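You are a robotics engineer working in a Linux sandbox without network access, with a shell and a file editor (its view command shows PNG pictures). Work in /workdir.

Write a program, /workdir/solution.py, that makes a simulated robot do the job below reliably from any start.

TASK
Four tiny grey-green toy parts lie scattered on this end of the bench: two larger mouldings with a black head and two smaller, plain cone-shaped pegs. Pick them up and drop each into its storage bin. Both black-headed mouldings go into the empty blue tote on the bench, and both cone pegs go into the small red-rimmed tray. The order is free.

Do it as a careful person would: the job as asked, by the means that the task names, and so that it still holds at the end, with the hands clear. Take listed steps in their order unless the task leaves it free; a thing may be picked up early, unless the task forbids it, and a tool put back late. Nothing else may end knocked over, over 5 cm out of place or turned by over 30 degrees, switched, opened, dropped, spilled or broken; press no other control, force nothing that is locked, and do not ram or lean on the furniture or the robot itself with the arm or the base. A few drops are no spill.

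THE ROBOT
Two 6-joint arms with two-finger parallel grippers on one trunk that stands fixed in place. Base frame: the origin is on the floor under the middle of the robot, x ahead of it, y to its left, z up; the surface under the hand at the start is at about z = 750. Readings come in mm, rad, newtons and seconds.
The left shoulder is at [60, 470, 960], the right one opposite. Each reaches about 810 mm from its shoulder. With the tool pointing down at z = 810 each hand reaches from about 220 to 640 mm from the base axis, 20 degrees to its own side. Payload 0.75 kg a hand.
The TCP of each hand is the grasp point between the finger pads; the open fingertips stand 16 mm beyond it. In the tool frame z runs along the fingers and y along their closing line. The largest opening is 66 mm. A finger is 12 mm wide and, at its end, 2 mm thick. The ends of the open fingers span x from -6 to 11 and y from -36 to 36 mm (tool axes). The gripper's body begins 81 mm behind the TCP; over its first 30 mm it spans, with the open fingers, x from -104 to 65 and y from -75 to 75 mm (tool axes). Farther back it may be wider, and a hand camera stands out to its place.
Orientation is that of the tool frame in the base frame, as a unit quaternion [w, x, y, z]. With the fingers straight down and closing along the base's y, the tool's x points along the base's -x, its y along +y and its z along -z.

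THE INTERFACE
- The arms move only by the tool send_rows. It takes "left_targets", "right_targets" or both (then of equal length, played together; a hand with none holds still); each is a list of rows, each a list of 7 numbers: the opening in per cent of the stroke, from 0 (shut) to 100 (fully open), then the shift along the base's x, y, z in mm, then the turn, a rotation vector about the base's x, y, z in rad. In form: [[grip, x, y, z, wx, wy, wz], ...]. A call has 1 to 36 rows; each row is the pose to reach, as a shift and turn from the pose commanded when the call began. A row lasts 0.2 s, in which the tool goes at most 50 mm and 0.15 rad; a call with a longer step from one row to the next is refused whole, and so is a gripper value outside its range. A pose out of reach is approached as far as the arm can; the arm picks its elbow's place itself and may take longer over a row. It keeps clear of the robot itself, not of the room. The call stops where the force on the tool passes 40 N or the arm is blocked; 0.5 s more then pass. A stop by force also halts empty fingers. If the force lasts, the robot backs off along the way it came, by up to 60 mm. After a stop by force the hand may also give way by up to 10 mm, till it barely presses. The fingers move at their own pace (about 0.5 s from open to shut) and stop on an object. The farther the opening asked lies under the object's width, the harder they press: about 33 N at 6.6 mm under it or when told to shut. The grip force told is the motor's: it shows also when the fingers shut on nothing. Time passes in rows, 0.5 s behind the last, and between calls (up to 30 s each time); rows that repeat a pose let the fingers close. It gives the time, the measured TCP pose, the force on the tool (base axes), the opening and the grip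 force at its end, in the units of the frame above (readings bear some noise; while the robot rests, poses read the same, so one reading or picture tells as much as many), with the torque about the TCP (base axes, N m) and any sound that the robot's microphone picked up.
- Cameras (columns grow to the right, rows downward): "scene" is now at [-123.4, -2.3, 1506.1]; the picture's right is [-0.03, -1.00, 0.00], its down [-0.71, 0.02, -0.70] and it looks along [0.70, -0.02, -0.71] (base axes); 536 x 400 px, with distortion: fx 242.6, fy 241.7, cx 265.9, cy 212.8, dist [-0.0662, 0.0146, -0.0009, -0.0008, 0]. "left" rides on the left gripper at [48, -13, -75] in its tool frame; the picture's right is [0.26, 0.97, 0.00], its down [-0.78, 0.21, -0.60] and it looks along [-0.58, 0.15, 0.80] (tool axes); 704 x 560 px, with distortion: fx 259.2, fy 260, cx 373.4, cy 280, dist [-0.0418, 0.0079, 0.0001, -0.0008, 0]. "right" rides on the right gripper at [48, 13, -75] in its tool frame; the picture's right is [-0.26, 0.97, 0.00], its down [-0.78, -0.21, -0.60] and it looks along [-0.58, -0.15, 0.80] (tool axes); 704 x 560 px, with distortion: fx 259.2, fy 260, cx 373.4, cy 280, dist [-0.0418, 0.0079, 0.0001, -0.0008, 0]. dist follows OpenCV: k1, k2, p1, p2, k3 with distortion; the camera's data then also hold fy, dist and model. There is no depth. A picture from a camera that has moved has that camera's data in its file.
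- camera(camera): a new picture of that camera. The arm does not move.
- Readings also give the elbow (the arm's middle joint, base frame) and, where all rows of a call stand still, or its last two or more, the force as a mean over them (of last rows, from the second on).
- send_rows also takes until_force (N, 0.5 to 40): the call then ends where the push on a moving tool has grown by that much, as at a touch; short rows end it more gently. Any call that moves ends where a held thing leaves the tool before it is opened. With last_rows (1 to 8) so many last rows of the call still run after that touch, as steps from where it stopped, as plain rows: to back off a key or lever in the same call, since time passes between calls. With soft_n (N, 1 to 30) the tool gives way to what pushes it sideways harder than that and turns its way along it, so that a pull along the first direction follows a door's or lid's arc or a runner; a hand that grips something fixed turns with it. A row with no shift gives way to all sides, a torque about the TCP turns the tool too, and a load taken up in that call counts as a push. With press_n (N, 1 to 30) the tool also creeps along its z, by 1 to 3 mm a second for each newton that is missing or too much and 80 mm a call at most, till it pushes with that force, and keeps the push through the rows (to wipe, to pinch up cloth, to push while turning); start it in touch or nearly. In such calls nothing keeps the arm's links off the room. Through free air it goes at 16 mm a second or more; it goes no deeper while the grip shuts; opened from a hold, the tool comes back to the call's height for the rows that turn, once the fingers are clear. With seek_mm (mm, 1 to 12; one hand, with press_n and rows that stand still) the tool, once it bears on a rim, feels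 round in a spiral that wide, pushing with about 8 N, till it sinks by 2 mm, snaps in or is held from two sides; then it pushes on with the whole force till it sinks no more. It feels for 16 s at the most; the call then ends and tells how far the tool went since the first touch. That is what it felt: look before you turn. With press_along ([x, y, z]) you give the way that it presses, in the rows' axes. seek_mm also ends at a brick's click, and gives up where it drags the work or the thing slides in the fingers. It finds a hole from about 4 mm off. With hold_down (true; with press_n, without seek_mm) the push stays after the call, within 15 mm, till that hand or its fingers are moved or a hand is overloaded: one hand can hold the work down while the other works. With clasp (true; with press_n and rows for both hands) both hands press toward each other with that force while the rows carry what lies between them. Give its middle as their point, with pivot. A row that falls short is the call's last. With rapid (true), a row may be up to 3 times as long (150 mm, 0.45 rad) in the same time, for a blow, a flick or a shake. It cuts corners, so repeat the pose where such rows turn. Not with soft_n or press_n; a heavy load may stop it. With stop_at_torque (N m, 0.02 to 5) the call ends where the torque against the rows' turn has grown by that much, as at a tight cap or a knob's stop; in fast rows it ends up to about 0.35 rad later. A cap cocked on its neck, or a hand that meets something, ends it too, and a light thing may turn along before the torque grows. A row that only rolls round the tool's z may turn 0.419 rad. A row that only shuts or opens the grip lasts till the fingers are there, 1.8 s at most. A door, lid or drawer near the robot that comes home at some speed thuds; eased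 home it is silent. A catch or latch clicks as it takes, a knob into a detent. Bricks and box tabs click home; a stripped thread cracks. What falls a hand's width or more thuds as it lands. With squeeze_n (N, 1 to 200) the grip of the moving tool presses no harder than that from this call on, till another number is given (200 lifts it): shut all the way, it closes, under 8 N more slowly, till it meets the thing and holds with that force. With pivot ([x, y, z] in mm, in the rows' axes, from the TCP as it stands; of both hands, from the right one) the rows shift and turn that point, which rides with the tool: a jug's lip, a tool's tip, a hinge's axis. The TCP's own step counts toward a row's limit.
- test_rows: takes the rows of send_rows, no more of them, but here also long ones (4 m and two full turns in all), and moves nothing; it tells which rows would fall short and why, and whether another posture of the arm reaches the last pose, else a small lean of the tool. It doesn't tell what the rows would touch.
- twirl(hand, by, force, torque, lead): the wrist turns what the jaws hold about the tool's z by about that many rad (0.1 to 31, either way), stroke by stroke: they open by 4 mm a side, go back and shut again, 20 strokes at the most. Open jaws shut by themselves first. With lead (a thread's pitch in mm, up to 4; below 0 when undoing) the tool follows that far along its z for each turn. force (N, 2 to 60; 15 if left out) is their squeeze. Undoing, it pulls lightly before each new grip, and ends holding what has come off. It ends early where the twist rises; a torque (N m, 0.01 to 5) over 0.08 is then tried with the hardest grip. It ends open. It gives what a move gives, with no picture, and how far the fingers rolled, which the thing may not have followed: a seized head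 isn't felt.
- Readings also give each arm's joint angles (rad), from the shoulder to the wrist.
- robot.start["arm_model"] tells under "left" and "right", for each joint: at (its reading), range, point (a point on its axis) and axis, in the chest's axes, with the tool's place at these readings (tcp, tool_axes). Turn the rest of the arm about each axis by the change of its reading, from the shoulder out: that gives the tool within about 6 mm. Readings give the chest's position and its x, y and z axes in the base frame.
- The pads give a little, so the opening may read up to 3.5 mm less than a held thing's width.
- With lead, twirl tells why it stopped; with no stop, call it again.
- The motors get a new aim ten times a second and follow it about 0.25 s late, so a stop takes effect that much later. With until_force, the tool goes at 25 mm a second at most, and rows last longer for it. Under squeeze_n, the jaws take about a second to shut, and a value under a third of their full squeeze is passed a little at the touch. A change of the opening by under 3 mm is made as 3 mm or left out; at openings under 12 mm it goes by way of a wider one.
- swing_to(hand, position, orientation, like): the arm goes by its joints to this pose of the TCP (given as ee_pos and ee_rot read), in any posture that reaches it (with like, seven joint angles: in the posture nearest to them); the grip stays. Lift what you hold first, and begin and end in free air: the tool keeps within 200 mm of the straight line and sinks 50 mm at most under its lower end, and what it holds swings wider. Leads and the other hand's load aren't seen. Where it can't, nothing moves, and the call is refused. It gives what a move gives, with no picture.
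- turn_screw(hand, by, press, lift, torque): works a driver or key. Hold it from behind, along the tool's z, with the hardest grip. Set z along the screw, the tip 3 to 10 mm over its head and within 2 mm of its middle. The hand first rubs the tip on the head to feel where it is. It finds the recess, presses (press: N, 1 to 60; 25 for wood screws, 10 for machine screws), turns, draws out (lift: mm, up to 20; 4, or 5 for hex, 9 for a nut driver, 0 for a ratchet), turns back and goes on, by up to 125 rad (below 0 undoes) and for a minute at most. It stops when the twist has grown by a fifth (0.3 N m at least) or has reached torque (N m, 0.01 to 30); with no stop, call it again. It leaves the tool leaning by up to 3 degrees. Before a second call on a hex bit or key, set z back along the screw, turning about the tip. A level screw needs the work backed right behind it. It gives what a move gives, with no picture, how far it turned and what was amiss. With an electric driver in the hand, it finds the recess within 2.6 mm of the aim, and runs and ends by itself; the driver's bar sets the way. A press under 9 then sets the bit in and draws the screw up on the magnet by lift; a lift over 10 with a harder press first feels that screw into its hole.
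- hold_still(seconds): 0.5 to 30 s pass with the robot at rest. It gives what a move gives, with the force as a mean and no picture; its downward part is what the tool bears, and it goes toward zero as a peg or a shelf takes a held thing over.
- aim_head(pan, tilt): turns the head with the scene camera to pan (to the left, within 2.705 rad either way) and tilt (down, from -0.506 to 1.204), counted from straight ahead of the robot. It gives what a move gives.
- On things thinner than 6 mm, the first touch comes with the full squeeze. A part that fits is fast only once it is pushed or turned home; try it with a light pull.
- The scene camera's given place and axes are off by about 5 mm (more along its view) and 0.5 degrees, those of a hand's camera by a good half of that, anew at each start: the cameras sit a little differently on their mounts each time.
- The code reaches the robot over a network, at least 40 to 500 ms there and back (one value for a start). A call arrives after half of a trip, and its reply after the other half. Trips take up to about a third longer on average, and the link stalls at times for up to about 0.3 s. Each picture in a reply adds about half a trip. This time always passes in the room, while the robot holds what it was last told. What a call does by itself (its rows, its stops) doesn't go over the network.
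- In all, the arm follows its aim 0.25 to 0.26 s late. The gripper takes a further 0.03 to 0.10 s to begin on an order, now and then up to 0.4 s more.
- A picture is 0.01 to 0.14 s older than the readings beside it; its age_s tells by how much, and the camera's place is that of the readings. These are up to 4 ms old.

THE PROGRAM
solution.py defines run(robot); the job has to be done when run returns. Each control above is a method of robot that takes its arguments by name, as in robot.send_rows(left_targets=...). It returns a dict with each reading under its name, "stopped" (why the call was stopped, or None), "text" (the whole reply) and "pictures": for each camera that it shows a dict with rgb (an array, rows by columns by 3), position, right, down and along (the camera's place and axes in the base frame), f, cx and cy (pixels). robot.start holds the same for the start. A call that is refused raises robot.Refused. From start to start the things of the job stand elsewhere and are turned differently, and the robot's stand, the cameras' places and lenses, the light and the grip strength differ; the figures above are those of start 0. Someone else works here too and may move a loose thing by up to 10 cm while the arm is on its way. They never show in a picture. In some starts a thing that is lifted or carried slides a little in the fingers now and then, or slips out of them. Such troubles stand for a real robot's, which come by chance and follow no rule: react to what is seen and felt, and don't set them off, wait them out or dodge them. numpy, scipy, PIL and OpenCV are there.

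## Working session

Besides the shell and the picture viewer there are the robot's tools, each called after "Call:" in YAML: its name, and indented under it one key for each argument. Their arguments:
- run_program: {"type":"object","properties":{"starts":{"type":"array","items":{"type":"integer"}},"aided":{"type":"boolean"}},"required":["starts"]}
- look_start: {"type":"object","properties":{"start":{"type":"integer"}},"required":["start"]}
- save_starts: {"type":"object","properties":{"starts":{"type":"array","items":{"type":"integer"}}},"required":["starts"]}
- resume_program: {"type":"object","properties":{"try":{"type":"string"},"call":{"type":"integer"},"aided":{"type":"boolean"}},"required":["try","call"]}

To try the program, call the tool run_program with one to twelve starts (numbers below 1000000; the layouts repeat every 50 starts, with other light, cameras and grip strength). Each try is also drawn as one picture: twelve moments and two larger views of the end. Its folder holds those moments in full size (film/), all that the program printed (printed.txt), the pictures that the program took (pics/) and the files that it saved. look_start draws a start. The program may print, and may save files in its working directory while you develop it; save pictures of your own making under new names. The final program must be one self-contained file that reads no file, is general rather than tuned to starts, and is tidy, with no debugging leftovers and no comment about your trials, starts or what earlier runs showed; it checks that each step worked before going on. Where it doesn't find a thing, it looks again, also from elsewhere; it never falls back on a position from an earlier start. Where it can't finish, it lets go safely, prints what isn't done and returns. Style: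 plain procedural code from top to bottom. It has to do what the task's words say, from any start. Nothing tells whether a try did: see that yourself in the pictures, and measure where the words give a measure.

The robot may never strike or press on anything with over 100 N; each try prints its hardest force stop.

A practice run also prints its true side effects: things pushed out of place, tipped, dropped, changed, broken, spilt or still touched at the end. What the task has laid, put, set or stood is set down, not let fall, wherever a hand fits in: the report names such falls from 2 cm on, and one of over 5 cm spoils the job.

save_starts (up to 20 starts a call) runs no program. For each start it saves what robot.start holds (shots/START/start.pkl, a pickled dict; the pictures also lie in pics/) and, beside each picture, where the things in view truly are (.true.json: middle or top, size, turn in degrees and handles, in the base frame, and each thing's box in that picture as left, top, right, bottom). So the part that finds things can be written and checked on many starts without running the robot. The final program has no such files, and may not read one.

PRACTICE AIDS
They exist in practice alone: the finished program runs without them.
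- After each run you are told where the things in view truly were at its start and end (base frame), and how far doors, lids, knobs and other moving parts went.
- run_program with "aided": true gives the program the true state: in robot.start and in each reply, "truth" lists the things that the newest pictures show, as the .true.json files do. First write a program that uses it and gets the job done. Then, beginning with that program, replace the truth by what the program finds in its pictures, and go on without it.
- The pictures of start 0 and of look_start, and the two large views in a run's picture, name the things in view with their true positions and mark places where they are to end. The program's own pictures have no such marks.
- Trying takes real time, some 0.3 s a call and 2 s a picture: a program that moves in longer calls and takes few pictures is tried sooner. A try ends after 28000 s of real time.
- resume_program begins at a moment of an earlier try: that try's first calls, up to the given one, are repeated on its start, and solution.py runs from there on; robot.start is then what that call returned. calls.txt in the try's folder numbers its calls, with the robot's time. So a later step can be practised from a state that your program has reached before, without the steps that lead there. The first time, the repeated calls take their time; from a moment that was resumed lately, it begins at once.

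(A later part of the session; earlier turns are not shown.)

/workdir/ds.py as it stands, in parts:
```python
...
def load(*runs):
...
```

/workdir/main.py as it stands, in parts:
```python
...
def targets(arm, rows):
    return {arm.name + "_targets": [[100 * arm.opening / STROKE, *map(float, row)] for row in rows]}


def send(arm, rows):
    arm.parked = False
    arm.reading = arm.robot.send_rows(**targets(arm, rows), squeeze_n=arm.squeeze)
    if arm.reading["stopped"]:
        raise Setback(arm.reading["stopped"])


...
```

```bash
cd /workdir; python3 brief.py runs/032* | cut -c1-420; grep -h " low " runs/032*/trace.txt | head -60
```

```text
== runs/032_start100
PART21 p(312,264)-0.09 p(330,190)-0.09 m(387,-114)0.10 m(426,115)0.12
25 p L | (313,264) y-10 l-1 bT(0.99) -1.6,-0.9 z755.8 shut 13.0/13.3 r13.0 END rel z763 w13.0
82 p L | (330,190) y-96 l1 bT(0.99) -0.2,1.4 z755.9 shut 13.1/13.3 r13.1 END rel z764 w13.1
142 m L | (430,114) y-4 l30 bT(0.94) 0.9,1.1 z757.3 shut 12.6/12.5 r12.6 END rel z802 w12.6
191 m R | (388,-116) y-40 l30 bT(0.93) -0.1,-0.7 z757.7 shut 12.5/12.6 r12.5 END rel z767 w12.5
PART254 p(507,281)-0.17* p(501,226)-0.17* m(510,-5)0.13* m(568,-84)0.14*
== runs/032_start51
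PART21 p(315,170)-0.10 p(300,244)-0.10 m(363,-118)0.10 m(374,-20)0.10
24 p L | (300,244) y-12 l-1 bT(0.99) -0.4,0.3 z755.4 shut 13.5/13.3 r13.5 END rel z762 w13.5
82 p L | (312,170) y-98 l1 bT(0.98) -0.1,0.8 z755.4 shut 13.0/13.3 r13.0 | (313,170) y-106 l1 bT(0.98) 0.4,0.2 z755.5 shut 13.0/13.3 r13.0 END rel z762 w13.0
179 m R | (377,-19) y8 l8 bT(0.97) 1.7,-0.4 z754.3 shut 16.9/16.3 r16.9 END rel z764 w16.9
229 m R | (363,-117) y88 l-0 bT(0.96) 0.4,0.7 z753.8 shut 12.7/12.6 r12.7 END rel z764 w12.7
PART293 p(489,220)-0.17* p(482,180)-0.16* m(546,-159)0.13* m(568,-99)0.15*
== runs/032_start53
PART21 p(324,179)-0.10 p(308,253)-0.08 m(283,9)0.09 m(299,-57)0.11
25 p L | (308,253) y-12 l-1 bT(0.99) 0.0,0.8 z756.8 shut 13.4/13.3 r13.4 END rel z763 w13.4
78 p L | (324,179) y-98 l1 bT(0.98) 0.4,-0.4 z756.7 shut 13.0/13.3 r13.0 END rel z763 w13.1
138 m R | (281,10) y28 l-0 bT(0.97) 0.7,-0.5 z753.1 shut 12.8/12.5 r12.8 END rel z773 w12.8
187 m R | (299,-57) y-6 l-0 bT(0.98) -0.0,-0.9 z753.8 shut 12.5/12.4 r12.5 END rel z765 w12.5
PART257 p(488,224)-0.15* p(497,180)-0.14* m(571,-83)0.13* m(506,-145)0.13*
== runs/032_start59
PART21 p(274,228)-0.10 p(258,302)-0.08 m(263,78)0.08 m(257,-83)0.08
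25 p L | (259,302) y-12 l-1 bT(0.98) -1.0,0.1 z755.8 shut 13.3/13.3 r13.3 END rel z765 w13.3
76 p L | (273,229) y-96 l1 bT(0.97) 0.4,0.8 z756.1 shut 12.9/13.2 r12.9 END rel z764 w12.9
153 m L | (262,74) y-78 l-0 bT(0.96) 1.1,0.4 z754.3 shut 12.5/12.5 r12.5 END rel z782 w12.5
211 m R | (257,-81) y88 l-0 | (257,-78) y88 l-0 bT(0.95) -0.7,-1.2 z755.2 shut 12.9/12.4 r12.9 END rel z771 w12.9
PART288 p(456,273)-0.26* p(479,321)-0.15* m(451,37)0.14* m(458,-96)0.16*
== runs/032_start64
PART22 p(305,256)-0.10 p(322,181)-0.09 m(335,68)0.10 m(360,-101)0.11
26 p L | (305,256) y-12 l-1 bT(0.98) 1.1,-0.6 z756.9 shut 14.4/13.3 r11.2 | (295,267) y10 l1 | (295,267) y10 l1 bT(0.98) -0.5,0.1 z756.9 shut 13.0/13.3 r13.0 END rel z763 w13.0
122 p L | (321,184) y-98 l1 bT(0.99) -0.7,0.7 z757.0 shut 13.0/13.3 r13.0 !!Putting a peg away: stopped in row 4 (left hand): the held thing left 
169 m R | (336,72) y58 l22 bT(0.95) -1.0,0.0 z757.0 shut 12.6/12.4 r12.6 END rel z763 w12.6
220 m R | (362,-98) y36 l8 bT(0.98) -1.0,0.5 z754.6 shut 12.4/12.5 r12.4 END rel z767 w12.6
PART292 p(498,230)-0.17* p(352,163)-0.08 m(580,-92)0.12* m(541,-157)0.13*
296 p L | (352,165) y-50 l-1 bT(0.99) -0.7,-0.1 z755.2 shut 13.7/13.3 r13.7 END rel z761 w13.7
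PART377 p(498,230)-0.16* p(491,185)-0.15* m(580,-93)0.12* m(542,-158)0.13*
== runs/032_start71
PART21 p(316,176)-0.09 p(301,249)-0.09 m(350,34)0.10 m(268,-134)0.11
25 p L | (301,250) y-12 l-1 bT(0.98) -1.0,-0.2 z754.6 shut 13.0/13.3 r13.0 END rel z761 w13.0
78 p L | (314,175) y-98 l1 bT(0.98) -1.3,0.8 z754.8 shut 12.1/13.3 r12.1 | (314,177) y4 l-1 | (314,177) y2 l-1 bT(0.99) 0.6,-0.7 z754.9 shut 13.0/13.3 r13.0 END rel z764 w13.0
180 m R | (355,34) y36 l15 bT(0.97) -0.2,-0.4 z757.4 shut 21.7/12.5 e18.0 e12.4 r12.4 END rel z767 w12.4
232 m R | (267,-131) y-54 l-0 bT(0.99) 1.0,1.0 z755.5 shut 12.4/12.4 r12.4 END rel z772 w12.4
PART302 p(487,152)-0.18* p(490,214)-0.15* m(498,-152)0.14* m(570,-91)0.15*
== runs/032_start74
PART22 p(274,228)-0.09 p(261,303)-0.09 m(304,45)0.10 m(235,11)0.11
26 p L | (260,302) y-14 l-1 bT(0.99) -0.7,0.2 z756.8 shut 13.3/13.3 r13.3 END rel z764 w13.3
80 p L | (277,227) y-100 l1 bT(0.99) 0.6,1.1 z756.5 shut 12.9/13.3 r12.9 END rel z764 w12.9
135 m R | (308,47) y58 l15 bT(0.97) -0.9,0.2 z753.8 shut 12.9/12.6 r12.9 END rel z763 w12.9
211 m R | (235,11) y-16 l-0 bT(0.98) 0.5,-0.0 z752.6 rel z759 w10.9 !!Putting a moulding away: stopped in row 3 (right hand): the held thing
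PART276 p(444,261)-0.15* p(456,222)-0.15* m(232,6)0.10 m(488,-80)0.16*
293 m R | (232,6) y-14 l-0 bT(0.98) -0.7,0.4 z752.3 rel z760 w10.9 !!Putting a moulding away: stopped in row 3 (right hand): the held thing
PART359 p(445,261)-0.17* p(456,222)-0.16* m(236,4)0.10 m(488,-80)0.16*
373 m R | (237,5) y18 l-0 bT(0.96) 0.1,0.7 z752.0 shut 16.0/15.6 r16.0 END rel z771 w16.0
PART445 p(445,260)-0.16* p(456,222)-0.16* m(442,-104)0.15* m(488,-80)0.15*
== runs/032_start75
PART21 p(269,173)-0.11 p(256,248)-0.10 m(233,1)0.08 m(235,-128)0.10
25 p L | (256,247) y-14 l-1 bT(0.98) 1.6,0.3 z757.2 shut 13.4/13.3 r13.4 END rel z763 w13.4
78 p L | (271,172) y-100 l1 bT(0.98) -0.8,1.6 z757.4 shut 12.9/13.3 r12.9 END !!Putting a peg away: stopped in row 9 (left hand): the held thing left 
150 m R | (234,1) y12 l-0 bT(0.97) 0.3,0.5 z753.0 shut 12.6/12.4 r12.6 END rel z766 w12.6
232 m R | (235,-128) y14 l-0 bT(0.94) -0.9,0.7 z753.2 shut 23.8/12.6 e12.4 r12.6 END END rel z760 w12.2
PART307 p(444,233)-0.16* p(466,185)-0.15* m(465,-102)0.15* m(490,-147)0.17*
== runs/032_start77
PART22 p(326,180)-0.09 p(310,254)-0.09 m(274,-39)0.07 m(262,86)0.12
26 p L | (311,254) y-12 l-1 bT(0.99) 1.2,0.2 z756.5 shut 13.0/13.3 r13.0 !!Putting a peg away: stopped in row 6 (left hand): the held thing left 
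66 p L | (325,181) y-98 l1 bT(0.99) -0.1,0.4 z756.0 shut 13.3/13.3 r13.3 END rel z764 w13.3
131 m R | (264,88) y86 l22 bT(0.95) -0.6,-0.5 z756.0 shut 16.6/16.5 r16.6 END rel z764 w16.6
194 m R | (271,-40) y102 l-0 bT(0.97) -0.4,-1.5 z752.9 shut 12.6/12.5 r12.6 END rel z771 w12.2
PART269 p(507,214)-0.17* p(338,212)-0.07 m(526,-95)0.15* m(547,-157)0.15*
273 p L | (339,212) y28 l1 bT(0.98) -0.0,-0.7 z755.2 shut 13.0/13.3 r13.0 END !!Putting a peg away: stopped in row 10 (left hand): the held thing left
PART343 p(534,193)-0.18* p(504,228)-0.14* m(528,-95)0.14* m(549,-157)0.16*
== runs/032_start78
PART20 p(369,125)-0.11 p(354,200)-0.09 m(386,15)0.09 m(336,-160)0.10
24 p L | (354,199) y-12 l-1 bT(0.97) 0.6,-0.1 z755.4 shut 12.9/13.3 r12.9 END rel z765 w12.9 !!Putting a peg away: it is not seen where it was let go
83 p L | (368,125) y-98 l1 bT(0.98) -0.4,0.9 z755.8 shut 13.3/13.3 r13.3 END rel z766 w13.3
144 m R | (389,17) y68 l15 bT(0.97) 0.3,-0.2 z756.3 shut 16.8/16.4 r16.8 END END rel z764 w16.8
200 m R | (336,-161) y10 l-0 bT(0.98) -0.4,0.5 z754.4 shut 12.9/12.4 r12.9 END rel z768 w12.9
PART272 p(582,212)-0.19* p(561,135)-0.15* m(606,-160)0.15* m(538,-189)0.17*
== runs/032_start80
PART22 p(332,233)-0.09 p(315,306)-0.08 m(367,-32)0.10 m(270,-24)0.12
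26 p L | (315,307) y-12 l-1 bT(0.98) -0.4,-0.0 z756.0 shut 13.4/13.3 r13.4 END rel z765 w13.4
79 p L | (333,232) y-98 l1 | (333,232) y-98 l1 bT(0.99) 0.7,-0.9 z755.7 shut 13.1/13.3 r13.1 END rel z761 w13.1
142 m R | (273,-21) y34 l-0 bT(0.98) 2.3,-1.0 z756.5 shut 12.6/12.4 r12.6 END rel z780 w12.6
193 m R | (368,-34) y-14 l8 bT(0.97) -0.2,-0.2 z756.8 shut 12.6/12.4 r12.6 END rel z774 w12.6
PART266 p(507,249)-0.15* p(498,300)-0.15* m(555,-108)0.13* m(506,-100)0.17*
== runs/032_start81
PART20 p(318,178)-0.11 p(304,253)-0.10 m(351,17)0.08 m(377,-37)0.09
24 p L | (303,253) y-12 l-1 bT(0.99) 1.1,0.3 z756.4 shut 13.2/13.3 r13.0 END rel z765 w13.0
79 p L | (318,179) y-98 l1 bT(0.99) -0.4,0.4 z755.4 shut 13.4/13.3 r13.4 END rel z764 w13.4
137 m R | (353,19) y30 l15 bT(0.95) 0.8,-0.1 z753.5 shut 12.5/12.4 r12.5 END rel z767 w12.6
193 m R | (380,-36) y-12 l15 bT(0.92) 0.6,3.0 z753.7 shut 12.5/12.5 r12.5 END rel z768 w12.5
PART263 p(498,179)-0.17* p(491,218)-0.17* m(568,-84)0.11* m(498,-149)0.16*
 63 low [310.  271.2 777. ] [399.  243.9 777. ] [405.7 249.1 783.5]
121 low [329.7 194.5 777. ] [397.  223.1 777. ] [397.5 223.8 787. ]
 62 low [293.6 248.2 777. ] [390.  229.1 777. ] [392.  222.2 791.8]
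158 low [309.3 174.9 777. ] [375.9 169.1 777. ] [379.7 160.2 793.9]
 59 low [305.4 256.9 777. ] [394.4 233.1 777. ] [396.4 226.5 785.8]
117 low [323.6 183.1 777. ] [389.5 178.  777. ] [392.5 169.6 791.3]
218 low [294.6 -65.5 777. ] [357.8 -69.6 777. ] [358.2 -58.3 797.6]
 57 low [255.7 305.3 777. ] [345.  291.2 777. ] [345.8 286.3 783.5]
110 low [271.8 234.2 777. ] [340.5 247.1 777. ] [343.4 240.7 787.3]
182 low [259.4  82.2 777. ] [303.8  72.6 777. ] [304.4  64.7 792.7]
103 low [290.1 271.6 777. ] [401.9 245.7 777. ] [403.5 250.3 786.2]
200 low [326.8  59.  777. ] [366.2  20.3 777. ] [363.2  17.8 775.8]
335 low [350.4 170.1 777. ] [384.4 171.7 777. ] [387.9 168.4 792. ]
 59 low [296.4 255.5 777. ] [386.3 231.4 777. ] [388.7 229.8 787.6]
159 low [309.3 181.  777. ] [389.8 174.2 777. ] [391.6 168.2 793.1]
263 low [ 265.4 -135.   777. ] [ 350.8 -141.3  777. ] [ 353.1 -132.2  789.4]
 61 low [258.5 305.5 777. ] [346.5 280.4 777. ] [347.1 272.5 784.1]
114 low [272.1 231.9 777. ] [342.4 224.  777. ] [345.4 215.3 787.1]
 57 low [253.8 250.7 777. ] [343.  237.1 777. ] [342.8 223.1 786.9]
115 low [267.  177.4 777. ] [337.  175.6 777. ] [339.6 162.3 791.6]
103 low [323.9 184.3 777. ] [392.6 191.5 777. ] [396.  183.6 789.3]
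229 low [266.6 -49.3 777. ] [352.8 -66.3 777. ] [354.1 -58.  793.6]
311 low [333.3 216.  777. ] [399.9 197.  777. ] [398.3 194.9 786.6]
 62 low [349.8 202.7 777. ] [435.7 185.1 777. ] [439.2 179.2 790.3]
123 low [366.8 130.9 777. ] [432.7 124.7 777. ] [437.7 118.1 796.5]
230 low [ 329.5 -167.   777. ] [ 399.3 -173.8  777. ] [ 401.5 -157.2  794.8]
 61 low [312.5 312.  777. ] [400.6 294.9 777. ] [403.8 295.3 780.6]
122 low [332.7 235.6 777. ] [400.7 238.2 777. ] [406.4 236.  786.1]
172 low [271.1 -27.5 777. ] [332.2 -45.8 777. ] [330.4 -41.8 791.5]
 60 low [298.1 257.  777. ] [388.4 232.3 777. ] [388.5 228.1 787.4]
116 low [314.3 185.1 777. ] [386.  177.9 777. ] [389.6 170.9 793.7]
```

```bash
cd /workdir; cat final.py; python3 final.py runs/032*; ls runs/032_start78
```

```text
# the last pictures into each bin, for checking by eye
import pickle,sys,cv2,numpy as np,re
from scipy.spatial.transform import Rotation
T=[]
for run in sys.argv[1:]:
    L=pickle.load(open(run+'/log.pkl','rb')); tr=open(run+'/trace.txt').read().split('\n')
    P=[l for l in tr if ' PART ' in l]; n=P[-1].split()[0]; P=[l for l in P if l.split()[0]==n]
    row=[]
    for kind,cam in (('peg','left'),('moulding','right')):
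        pts=np.array([[*map(float,re.findall(r'\[([^\]]*)\]',l)[0].split()),757] for l in P if kind in l]); best=None
        for i in range(int(n),max(int(n)-45,0),-1):
            if L[i][0]!='camera' or cam not in L[i][2]['pictures'] or not len(pts): continue
            p=L[i][2]['pictures'][cam]; A=np.array([p['right'],p['down'],p['along']]); loc=(pts-p['position'])@A.T
            px=loc[:,:2]/loc[:,2:]*p['f']+[p['cx'],p['cy']]; im=cv2.imdecode(p['rgb'],1)
            d=np.linalg.norm(pts.mean(0)[:2]-np.array(p['position'][:2]))
            if (loc[:,2]>0).all() and (px[:,1]<260).all() and (px>0).all() and (best is None or d<best[0]): best=(d,im,px.mean(0),i)
        if best is None: row.append(np.zeros((300,400,3),np.uint8)); continue
        c=np.clip(best[2],[133,100],[570,460]).astype(int); im=best[1][c[1]-100:c[1]+100,c[0]-133:c[0]+133,::-1]
        im=cv2.resize(im,(400,300),interpolation=cv2.INTER_CUBIC); cv2.putText(im,run.split('start')[1]+' '+kind,(3,16),0,0.6,(0,255,255),2); row.append(im)
    T.append(np.hstack(row))
if len(T)%2: T.append(T[0]*0)
cv2.imwrite('v.png',np.vstack([np.hstack(T[i:i+2]) for i in range(0,len(T),2)]))
calls.txt
film
film.png
log.pkl
pics
printed.txt
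solution.py
trace.txt
```

View /workdir/v.png

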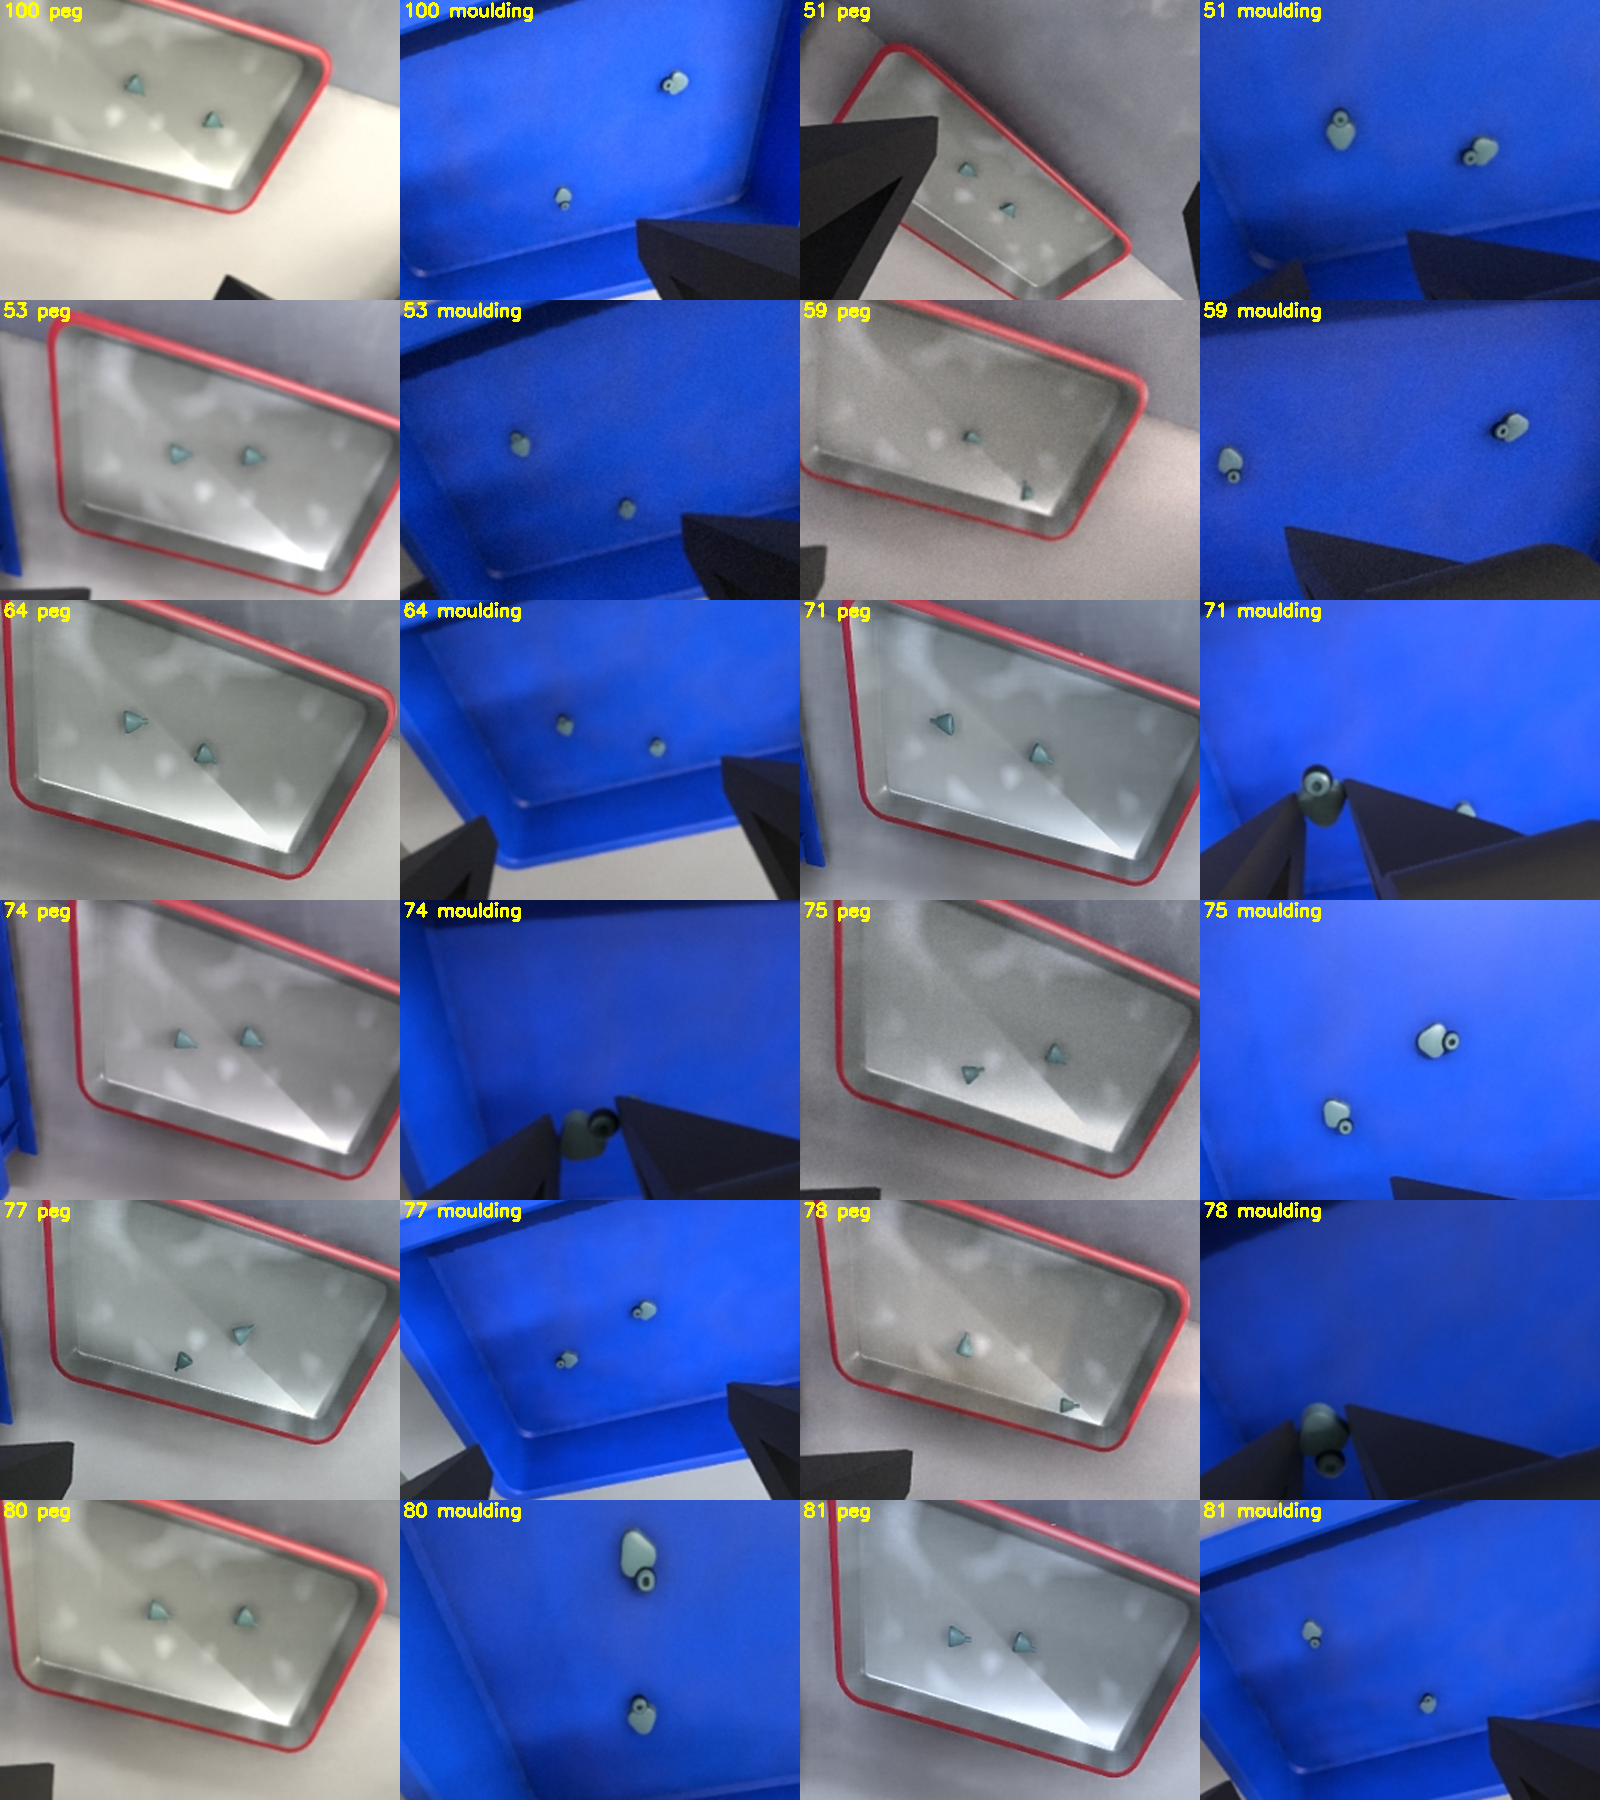

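```bash
cd /workdir; grep -v -E "blob|step|   bin" runs/032_start74/trace.txt | sed -n '/211 FETCH/,/373 FETCH/p' | cut -c1-170; python3 slips.py runs/032_start{64,75,77,78} | cut -c1-260
```

```text
211 FETCH moulding [234.8  11.3] right
217 grip [234.9  10.9 753. ] [-16.   0.   0.] cost 1.8 room 19
219 joints right [-0.  -0.1  0.1  0.9  1.2 -1.3] 11 0.1
221 joints right [-0.  -0.1  0.1  0.9  1.2 -1.3] 12 0.1
223 joints right [-0.  -0.1  0.1  0.9  1.2 -1.3] 13 0.1
237    touch [  0.3  -0.1 752.6] -0.16
238 between True 0.5 -0.0 z 752.6
239    [stopped: stopped in row 3 (right hand): the held thing left the tool; the commanded pose is now the measured one]
245 release [234.1   8.3 759.4] aim 761.0 10.9 4.5
247 !! Putting a moulding away: stopped in row 3 (right hand): the held thing left the tool; the commanded pose is now the measured one
262 joints left [-0.  -0.2 -0.3  1.5 -0.2  2. ] 14 0.13
262 joints left [-0.  -0.2 -0.3  1.5 -0.2  2.2] 16 0.14
262 joints left [-0.  -0.1 -0.2  1.5 -0.2  2.2] 19 0.14
262 joints left [-0.  -0.1 -0.   1.6 -0.   2.9] 21 0.18
276 joints right [-0.  -0.1  0.1  0.9  1.2 -1.3] 13 0.1
276 joints right [ 0.  -0.2  0.   0.7  1.3 -1.4] 15 0.19
276 joints right [ 0.  -0.1  0.1  1.   1.2 -1.7] 18 0.22
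276 joints right [ 0.  -0.2  0.3  1.1  1.2 -1.1] 19 0.26
276 PART peg [444.4 260.7] 78 lead -0.15 stored
276 PART peg [455.6 221.6] 80 lead -0.15 stored
276 PART moulding [232.1   6. ] 144 lead 0.10 
276 PART moulding [488.3 -80.2] 26 lead 0.16 stored
279    [test: left hand would fall short: row 2 (row 2: the arm would meet the robot's body; short by 29.0 mm and 0.0 rad; no clear posture reaches the last pose from her
280    [test: left hand would fall short: row 2 (row 2: the arm would meet the robot's body; short by 4.0 mm and 0.0 rad; no clear posture reaches the last pose from here
281    [test: left hand would fall short: row 2 (row 2: the arm would meet the robot's body; short by 32.0 mm and 0.0 rad; no clear posture reaches the last pose from her
282    [test: left hand would fall short: row 2 (row 2: the arm would meet the robot's body; short by 36.0 mm and 0.0 rad; no clear posture reaches the last pose from her
283    [test: left hand would fall short: row 2 (row 2: the arm would meet the robot's body; short by 5.0 mm and 0.0 rad; no clear posture reaches the last pose from here
284    [test: left hand would fall short: row 2 (row 2: the arm would meet the robot's body; short by 43.0 mm and 0.0 rad; no clear posture reaches the last pose from her
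285    [test: left hand would fall short: row 2 (row 2: the arm would meet the robot's body; short by 5.0 mm and 0.0 rad; no clear posture reaches the last pose from here
286    [test: left hand would fall short: row 2 (row 2: the arm would meet the robot's body; short by 36.0 mm and 0.0 rad; no clear posture reaches the last pose from her
287    [test: left hand would fall short: row 2 (row 2: the arm would meet the robot's body; short by 33.0 mm and 0.0 rad; no clear posture reaches the last pose from her
288    [test: left hand would fall short: row 2 (row 2: the arm would meet the robot's body; short by 50.0 mm and 0.0 rad; no clear posture reaches the last pose from her
289    [test: left hand would fall short: row 2 (row 2: the arm would meet the robot's body; short by 63.0 mm and 0.0 rad; no clear posture reaches the last pose from her
291    arm left grip 7.4 end 9.2
293    arm right grip 4.6 end 6.9
293 FETCH moulding [232.1   6. ] right
299 grip [232.    6.5 753. ] [-14.   0.   0.] cost 4.6 room 18
301 joints right [ 0.  -0.2  0.3  1.1  1.2 -1.1] 21 0.25
303 joints right [ 0.  -0.2  0.3  1.1  1.2 -1.1] 22 0.24
305 joints right [ 0.  -0.2  0.3  1.1  1.2 -1.1] 23 0.24
320    touch [ -0.3  -0.1 752.3] 1.37
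321 between True -0.7 0.4 z 752.3
322    [stopped: stopped in row 3 (right hand): the held thing left the tool; the commanded pose is now the measured one]
328 release [232.2   4.6 759.8] aim 761.0 10.9 4.6
330 !! Putting a moulding away: stopped in row 3 (right hand): the held thing left the tool; the commanded pose is now the measured one
345 joints left [-0.  -0.1 -0.   1.6 -0.   2.9] 21 0.18
345 joints left [-0.  -0.1 -0.   1.5 -0.1  2.9] 23 0.17
345 joints left [-0.  -0.1 -0.   1.5 -0.1  2.9] 26 0.16
345 joints left [-0.  -0.1 -0.   1.6 -0.1  2.9] 28 0.16
359 joints right [ 0.  -0.2  0.3  1.1  1.2 -1.1] 23 0.24
359 joints right [ 0.  -0.2  0.3  1.1  1.1 -1.2] 25 0.23
359 joints right [ 0.  -0.2  0.4  1.2  1.1 -1.2] 28 0.22
359 joints right [ 0.  -0.2  0.4  1.2  1.1 -1.1] 29 0.22
359 PART peg [444.6 260.6] 78 lead -0.17 stored
359 PART peg [455.9 221.6] 80 lead -0.16 stored
359 PART moulding [236.    4.1] 136 lead 0.10 
359 PART moulding [487.7 -79.9] 26 lead 0.16 stored
362    [test: left hand would fall short: row 2 (row 2: the arm would meet the robot's body; short by 29.0 mm and 0.0 rad; no clear posture reaches the last pose from her
363    [test: left hand would fall short: row 2 (row 2: the arm would meet the robot's body; short by 33.0 mm and 0.0 rad; no clear posture reaches the last pose from her
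364    [test: left hand would fall short: row 2 (row 2: the arm would meet the robot's body; short by 39.0 mm and 0.0 rad; no clear posture reaches the last pose from her
365    [test: left hand would fall short: row 2 (row 2: the arm would meet the robot's body; short by 25.0 mm and 0.0 rad; no clear posture reaches the last pose from her
366    [test: left hand would fall short: row 2 (row 2: the arm would meet the robot's body; short by 46.0 mm and 0.0 rad; no clear posture reaches the last pose from her
367    [test: left hand would fall short: row 2 (row 2: the arm would meet the robot's body; short by 3.0 mm and 0.0 rad; no clear posture reaches the last pose from here
368    [test: left hand would fall short: row 2 (row 2: the arm would meet the robot's body; short by 28.0 mm and 0.0 rad; no clear posture reaches the last pose from her
369    [test: left hand would fall short: row 2 (row 2: the arm would meet the robot's body; short by 31.0 mm and 0.0 rad; no clear posture reaches the last pose from her
371    arm left grip 5.7 end 9.2
373    arm right grip 6.1 end 6.9
373 FETCH moulding [236.    4.1] right
start64 60  8 [755 t82 w14.4 f0.7] [755 t82 w11.2 f0.2] OPEN z755
start64 99  8 [755 t82 w13.0 f2.7] [767 t82 w13.0 f3.3] [776 t82 w13.0 f3.4] [785 t82 w13.0 f3.9] [799 t83 w13.0 f3.5] [810 t82 w13.0 f3.7] [830 t86 w13.0 f3.4] [814 t88 w13.0 f3.3] [788 t88 w13.0 f3.4] [769 t88 w13.0 f3.3] [761 t88 w13.0 f3.4] OPEN z758
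start64 156  8 [755 t82 w13.0 f3.9] [762 t79 w13.0 f3.5] [775 t79 w13.0 f4.3] [755 t82 w11.6 f0.0] LOST tipz 791 at [356.0, 159.0, 755.0]
start64 331  8 [757 t88 w13.7 f3.0] [764 t88 w13.7 f2.7] [778 t88 w13.7 f3.2] [794 t87 w13.7 f2.7] [799 t87 w13.7 f3.2] [816 t88 w13.7 f2.7] [834 t94 w13.7 f3.2] [818 t94 w13.7 f3.5] [793 t93 w13.7 f3.1] [772 t93 w13.7 f3.4] [763 t94 w13.7 f2.9] OPEN z758
start75 53  8 [758 t63 w13.4 f2.1] [769 t63 w13.4 f2.0] [779 t63 w13.4 f2.2] [788 t62 w13.4 f2.1] [802 t62 w13.4 f2.3] [816 t62 w13.4 f2.1] [830 t68 w13.4 f2.2] [818 t69 w13.4 f1.7] [790 t69 w13.4 f2.7] [770 t69 w13.4 f1.4] [764 t69 w13.4 f2.2] OPEN z759
start75 111  8 [755 t81 w12.9 f2.9] [761 t80 w12.9 f2.6] [775 t80 w12.9 f3.1] [790 t81 w12.9 f2.7] [796 t79 w12.9 f3.6] [813 t81 w12.9 f3.5] [757 t83 w12.1 f0.1] LOST tipz 830 at [474.0, 192.0, 757.0]
start77 56  8 [755 t82 w13.0 f3.4] [766 t82 w13.0 f3.9] [775 t82 w13.0 f3.8] [755 t82 w11.9 f0.0] LOST tipz 782 at [337.0, 212.0, 755.0]
start77 99  8 [756 t83 w13.3 f1.4] [762 t82 w13.3 f1.6] [777 t82 w13.3 f1.6] [788 t83 w13.3 f1.5] [797 t81 w13.3 f1.7] [817 t84 w13.3 f1.8] [828 t92 w13.3 f1.4] [819 t89 w13.3 f1.1] [786 t88 w13.3 f1.3] [767 t88 w13.3 f1.2] [762 t88 w13.3 f1.3] OPEN z758
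start77 307  10 [755 t81 w13.0 f3.7] [765 t83 w13.0 f4.5] [776 t82 w13.0 f3.8] [787 t81 w13.0 f4.2] [798 t83 w13.0 f4.6] [813 t82 w13.0 f4.8] [757 t80 w11.5 f0.2] LOST tipz 827 at [532.0, 194.0, 757.0]
start78 58  8 [755 t82 w12.9 f3.3] [762 t82 w12.9 f3.5] [776 t82 w12.9 f3.1] [791 t81 w12.9 f3.6] [796 t82 w12.9 f2.6] [817 t81 w12.9 f3.7] [831 t88 w12.9 f3.4] [817 t88 w12.9 f3.5] [791 t88 w12.9 f3.9] [772 t88 w12.9 f3.4] [765 t88 w12.9 f3.2] OPEN z756
start78 119  8 [758 t66 w13.3 f4.2] [761 t64 w13.3 f3.8] [780 t64 w13.3 f3.6] [799 t66 w13.3 f3.7] [806 t65 w13.3 f4.4] [809 t65 w13.3 f4.1] [817 t66 w13.3 f3.5] [839 t76 w13.3 f3.2] [823 t73 w13.3 f4.1] [793 t73 w13.3 f3.5] [774 t73 w13.3 f4.4] [769 t73 w13.3
```

```bash
cd /workdir; python3 - <<'E'
import pickle,numpy as np,cv2
from scipy.spatial.transform import Rotation
np.set_printoptions(precision=1,suppress=True,linewidth=220)
L=pickle.load(open('runs/032_start74/log.pkl','rb'))
for rng in (range(236,248),range(319,331)):
  for j in rng:
    n,k,r=L[j]
    if 'right_ee_pos' not in r: print(j,n); continue
    p=np.array(r['right_ee_pos']); w,x,y,z=r['right_ee_rot']; A=Rotation.from_quat([x,y,z,w]).as_matrix(); p=p+A@[3.5,0,15.5]
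    ps=[t for t in r.get('truth',[]) if 'mould' in t['name']]
    t=min(ps,key=lambda t:np.linalg.norm(t['centre']-p)) if ps else None
    print(j,n,k.get('right_targets',[[0]])[-1][0]*0.66,k.get('squeeze_n'),p,r['right_grip_width'],r['right_finger_force'],r['right_contact_force'],t and (t['centre'],t.get('tilt'),t.get('turn',t.get('yaw'))),bool(r['stopped']))
ims=[]
for j in (223,238,321):
    ims.append(cv2.imdecode(L[j][2]['pictures']['right']['rgb'],1)[150:450,200:520,::-1])
cv2.imwrite('v.png',cv2.resize(np.hstack(ims),None,fx=1.6,fy=1.6,interpolation=cv2.INTER_CUBIC))
print(L[239][2]['pictures'].keys(), [t for t in L[239][2]['truth'] if 'mould' in t['name']])
E
```

```text
236 send_rows 28.0 7 [239.6  14.9 752.1] 28.9 0.0 [-3.7, -8.4, 2.2] ([241.0, 13.0, 757.0], 0, 145.0) False
237 send_rows 28.0 7 [239.5  14.6 752.1] 28.9 0.1 [-2.9, -6.8, 1.3] ([241.0, 13.0, 757.0], 0, 145.0) False
238 camera
239 send_rows 11.170731453986983 2 [239.9  14.5 752.1] 10.9 33.7 [-1.4, -3.4, 0.3] ([241.0, 12.0, 757.0], 0, 144.0) True
240 send_rows 11.170731453986983 2 [237.4   8.4 771. ] 10.9 33.0 [-0.1, -0.3, -8.2] ([238.0, 6.0, 776.0], 2, 144.0) False
241 send_rows 11.170731453986983 2 [240.2  15.1 786.9] 10.9 32.9 [0.3, -0.1, -9.7] ([241.0, 12.0, 792.0], 0, 144.0) False
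242 send_rows 11.170731453986983 2 [239.9  17.5 800.1] 10.9 33.1 [7.8, 20.0, -5.4] ([241.0, 14.0, 805.0], 1, 144.0) False
243 send_rows 11.170731453986983 2 [240.7  19.1 798.3] 10.9 32.5 [3.9, 9.1, 0.4] ([242.0, 16.0, 803.0], 2, 144.0) False
244 send_rows 11.170731453986983 2 [239.8  16.5 773.9] 10.9 32.9 [-2.9, -6.4, 4.0] ([241.0, 14.0, 779.0], 1, 144.0) False
245 send_rows 11.170731453986983 2 [238.6  11.9 758.8] 10.9 32.9 [-5.7, -14.4, 4.4] ([240.0, 9.0, 764.0], 0, 144.0) False
246 send_rows 28.0 7 [238.2  12.2 759. ] 28.1 0.1 [0.2, -3.6, 0.1] ([240.0, 9.0, 757.0], 0, 144.0) False
247 send_rows 28.0 7 [238.3  12.2 759. ] 28.1 0.0 [-0.7, -2.5, 0.5] ([240.0, 9.0, 757.0], 0, 144.0) False
319 send_rows 28.0 7 [237.9  12.4 752.1] 26.9 0.1 [0.5, 0.5, 4.2] ([240.0, 9.0, 757.0], 0, 144.0) False
320 send_rows 28.0 7 [237.4  11.4 752.2] 26.9 0.1 [1.8, 1.7, 2.9] ([240.0, 9.0, 757.0], 0, 144.0) False
321 camera
322 send_rows 11.418042535850072 2 [236.8  10.1 751.9] 10.9 31.6 [1.2, 3.1, 0.4] ([239.0, 7.0, 757.0], 0, 143.0) True
323 send_rows 11.418042535850072 2 [234.6   4.4 772.1] 10.9 31.3 [-0.6, -0.2, -8.6] ([237.0, 2.0, 777.0], 2, 143.0) False
324 send_rows 11.418042535850072 2 [236.4  10.5 787.4] 10.9 31.4 [-0.3, 0.6, -9.1] ([239.0, 7.0, 792.0], 0, 143.0) False
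325 send_rows 11.418042535850072 2 [237.9  13.3 800.1] 10.9 31.4 [4.8, 11.9, -7.8] ([241.0, 10.0, 805.0], 1, 143.0) False
326 send_rows 11.418042535850072 2 [238.3  14.5 795.9] 10.9 31.6 [4.7, 10.5, -0.3] ([241.0, 11.0, 801.0], 2, 143.0) False
327 send_rows 11.418042535850072 2 [239.4  13.9 777.6] 10.9 31.3 [-1.8, 1.0, 5.5] ([242.0, 11.0, 782.0], 2, 143.0) False
328 send_rows 11.418042535850072 2 [237.6   8.9 759.6] 10.9 31.1 [-2.1, -6.3, 4.8] ([240.0, 6.0, 764.0], 0, 143.0) False
329 send_rows 28.0 7 [238.1   8.6 759.5] 28.1 0.2 [1.7, 2.1, -0.3] ([244.0, 7.0, 757.0], 0, 136.0) False
330 send_rows 28.0 7 [238.1   8.6 759.5] 28.1 0.0 [1.7, 1.3, 0.9] ([244.0, 7.0, 757.0], 0, 136.0) False
dict_keys([]) [{'name': 'black-headed moulding', 'centre': [241.0, 12.0, 757.0], 'size': [18.0, 13.0, 7.0], 'yaw': 144.0, 'tilt': 0, 'foot_top_z': [753.0, 760.0]}]
```

View /workdir/v.png

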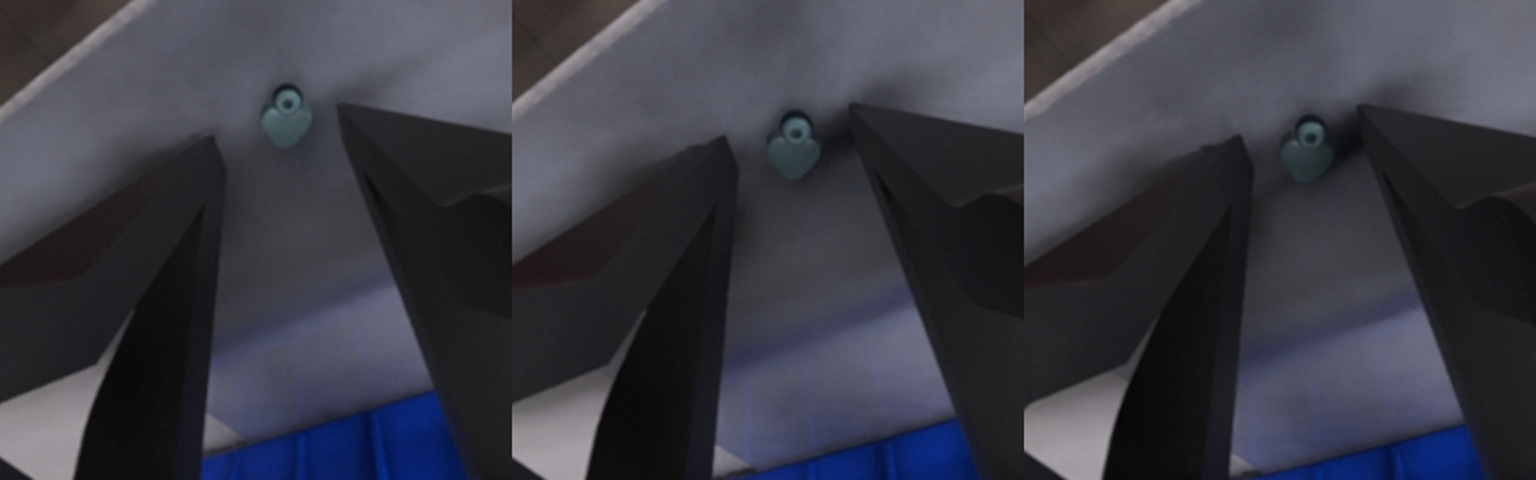

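```bash
cd /workdir; python3 - <<'E'
s=open('main.py').read()
old='''    if arm.reading["stopped"]:
        raise'''
new='''    if arm.reading["stopped"] and np.any(rows):
        raise'''
assert old in s
open('main.py','w').write(s.replace(old,new))
E
cat > rel.py <<'E'
import pickle,sys,numpy as np
from scipy.spatial.transform import Rotation
np.set_printoptions(precision=0,suppress=True,linewidth=220)
for run in sys.argv[1:]:
    L=pickle.load(open(run+'/log.pkl','rb'))
    out=[]
    for l in open(run+'/trace.txt'):
        if ' release ' not in l: continue
        i=int(l.split()[0]); name='left' if 'left_targets' in L[i][1] else 'right'
        r=L[i][2]; p=np.array(r[name+'_ee_pos'])
        ps=[t for t in r.get('truth',[]) if 'peg' in t['name'] or 'mould' in t['name']]
        k=min(range(len(ps)),key=lambda k:np.linalg.norm(ps[k]['centre']-p)); a=ps[k]
        seq=[]
        for j in (i+1,i+2):
            q=[t for t in L[j][2].get('truth',[]) if 'peg' in t['name'] or 'mould' in t['name']]
            seq.append('%.0f'%np.linalg.norm(np.subtract(q[k]['centre'],a['centre'])[:2]) if len(q)==len(ps) else '?')
        out.append('%s z%.0f t%d w%.1f d%s'%(a['name'][0],a['centre'][2],a['tilt'],r[name+'_grip_width'],'/'.join(seq)))
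    print(run[5:],' | '.join(out))
E
python3 rel.py runs/031* runs/032*
```

```text
031_start100 c z762 t88 w13.1 d6/6 | b z801 t6 w12.6 d53/53 | b z765 t1 w12.6 d1/1
031_start51 b z764 t23 w16.9 d6/6 | b z764 t8 w12.5 d3/3
031_start52 c z767 t93 w13.1 d20/20 | c z763 t97 w13.1 d9/9 | b z768 t8 w12.5 d2/2 | b z766 t24 w12.5 d3/3
031_start53 c z765 t78 w13.1 d4/4 | b z771 t0 w12.8 d2/2 | b z763 t32 w12.5 d3/3 | c z766 t74 w13.3 d23/23
031_start55 c z766 t86 w13.7 d20/20 | c z765 t78 w13.3 d18/18 | b z763 t7 w12.6 d1/1 | b z772 t8 w12.2 d5/5
031_start58 c z763 t89 w13.2 d22/23 | c z762 t88 w13.0 d8/8 | b z776 t8 w12.5 d7/7 | b z765 t31 w12.5 d3/3
031_start59 c z764 t80 w13.7 d1/1 | c z766 t78 w13.3 d15/15 | b z772 t1 w12.5 d1/1 | b z774 t5 w12.5 d1/1
031_start60 c z762 t88 w12.9 d6/6 | c z765 t73 w13.3 d11/11 | b z780 t1 w12.2 d7/7 | b z773 t25 w12.5 d10/10
031_start62 c z763 t88 w13.0 d16/15 | c z763 t88 w13.0 d8/8 | b z766 t13 w12.6 d0/0 | b z778 t16 w12.4 d3/3
031_start64 b z766 t13 w12.6 d2/2 | b z770 t26 w12.5 d3/3 | c z766 t64 w13.4 d7/7
031_start65 c z761 t88 w13.1 d4/4 | b z764 t2 w12.4 d1/1 | b z774 t1 w12.7 d3/3 | c z773 t171 w5.1 d13/13
031_start68 c z762 t90 w13.1 d11/11 | c z765 t71 w13.1 d11/11 | b z772 t16 w12.7 d2/2 | b z764 t10 w12.9 d1/1
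032_start100 c z768 t61 w13.0 d13/13 | c z763 t88 w13.1 d14/14 | b z802 t6 w12.6 d9/9 | b z765 t2 w12.5 d1/1
032_start51 c z764 t77 w13.5 d7/7 | c z762 t88 w13.0 d17/17 | b z764 t24 w16.9 d1/1 | b z767 t8 w12.7 d0/0
032_start53 c z766 t68 w13.4 d18/18 | c z768 t95 w13.1 d8/8 | b z773 t0 w12.8 d1/1 | b z765 t32 w12.5 d5/5
032_start59 c z768 t69 w13.3 d54/54 | c z766 t65 w12.9 d8/8 | b z784 t8 w12.5 d6/6 | b z771 t1 w12.9 d1/1
032_start64 c z761 t88 w13.0 d6/6 | b z767 t12 w12.6 d1/1 | b z772 t26 w12.6 d8/8 | c z763 t94 w13.7 d6/6
032_start71 c z762 t87 w13.0 d9/9 | c z765 t89 w13.0 d16/16 | b z765 t17 w12.4 d1/1 | b z772 t1 w12.4 d1/1
032_start74 c z761 t89 w13.3 d5/5 | c z761 t87 w12.9 d7/7 | b z765 t5 w12.9 d0/0 | b z764 t0 w10.9 d0/0 | b z764 t0 w10.9 d4/4 | b z774 t0 w16.0 d2/2
032_start75 c z764 t69 w13.4 d6/7 | b z768 t9 w12.6 d0/0 | b z763 t1 w12.2 d0/0
032_start77 c z762 t88 w13.3 d11/11 | b z768 t11 w16.6 d2/2 | b z778 t17 w12.2 d0/0
032_start78 c z765 t88 w12.9 d61/61 | c z769 t73 w13.3 d21/21 | b z763 t18 w16.8 d4/4 | b z769 t1 w12.9 d1/1
032_start80 c z769 t81 w13.4 d28/28 | c z761 t88 w13.1 d5/5 | b z780 t8 w12.6 d1/1 | b z774 t7 w12.6 d16/16
032_start81 c z763 t89 w13.0 d11/11 | c z766 t88 w13.4 d12/12 | b z769 t15 w12.6 d1/1 | b z769 t19 w12.5 d4/4
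```

```bash
cd /workdir; cat > build.sh <<'E'
grep -v -E '^\s*dbg\(' main.py > clean.py
python3 - <<'P'
import ast
src=open('/workdir/clean.py').read(); tree=ast.parse(src)
for i,l in enumerate(src.split('\n'),1):
    if len(l)>120: print('long',i,len(l),l.strip()[:70])
names=[n.id for n in ast.walk(tree) if isinstance(n,ast.Name) and isinstance(n.ctx,ast.Load)]
for n in tree.body:
    if isinstance(n,ast.FunctionDef) and n.name not in names: print('unused fn',n.name)
    if isinstance(n,ast.Assign):
        for t in ast.walk(n.targets[0]):
            if isinstance(t,ast.Name) and t.id not in names: print('unused const',t.id)
for f in [n for n in tree.body if isinstance(n,ast.FunctionDef)]:
    ld={n.id for n in ast.walk(f) if isinstance(n,ast.Name) and isinstance(n.ctx,ast.Load)}
    for n in ast.walk(f):
        if isinstance(n,ast.Name) and isinstance(n.ctx,ast.Store) and n.id not in ld and n.id!='_': print('unused var',f.name,n.id)
        if isinstance(n,ast.arg) and n.arg not in ld: print('unused arg',f.name,n.arg)
print(len(src.split('\n')),'lines; dbg left:',src.count('dbg'))
P
E
bash build.sh; cat main.py rec.py > solution.py
```

```text
long 446 121 coloured = (red - green > 0.18) & (red - blue > 0.12) & (green - blue 
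long 626 122 points = hand_points((here + shares * (tip - here)) * [1, 1, 0], turn(
unused fn run
1029 lines; dbg left: 0
```

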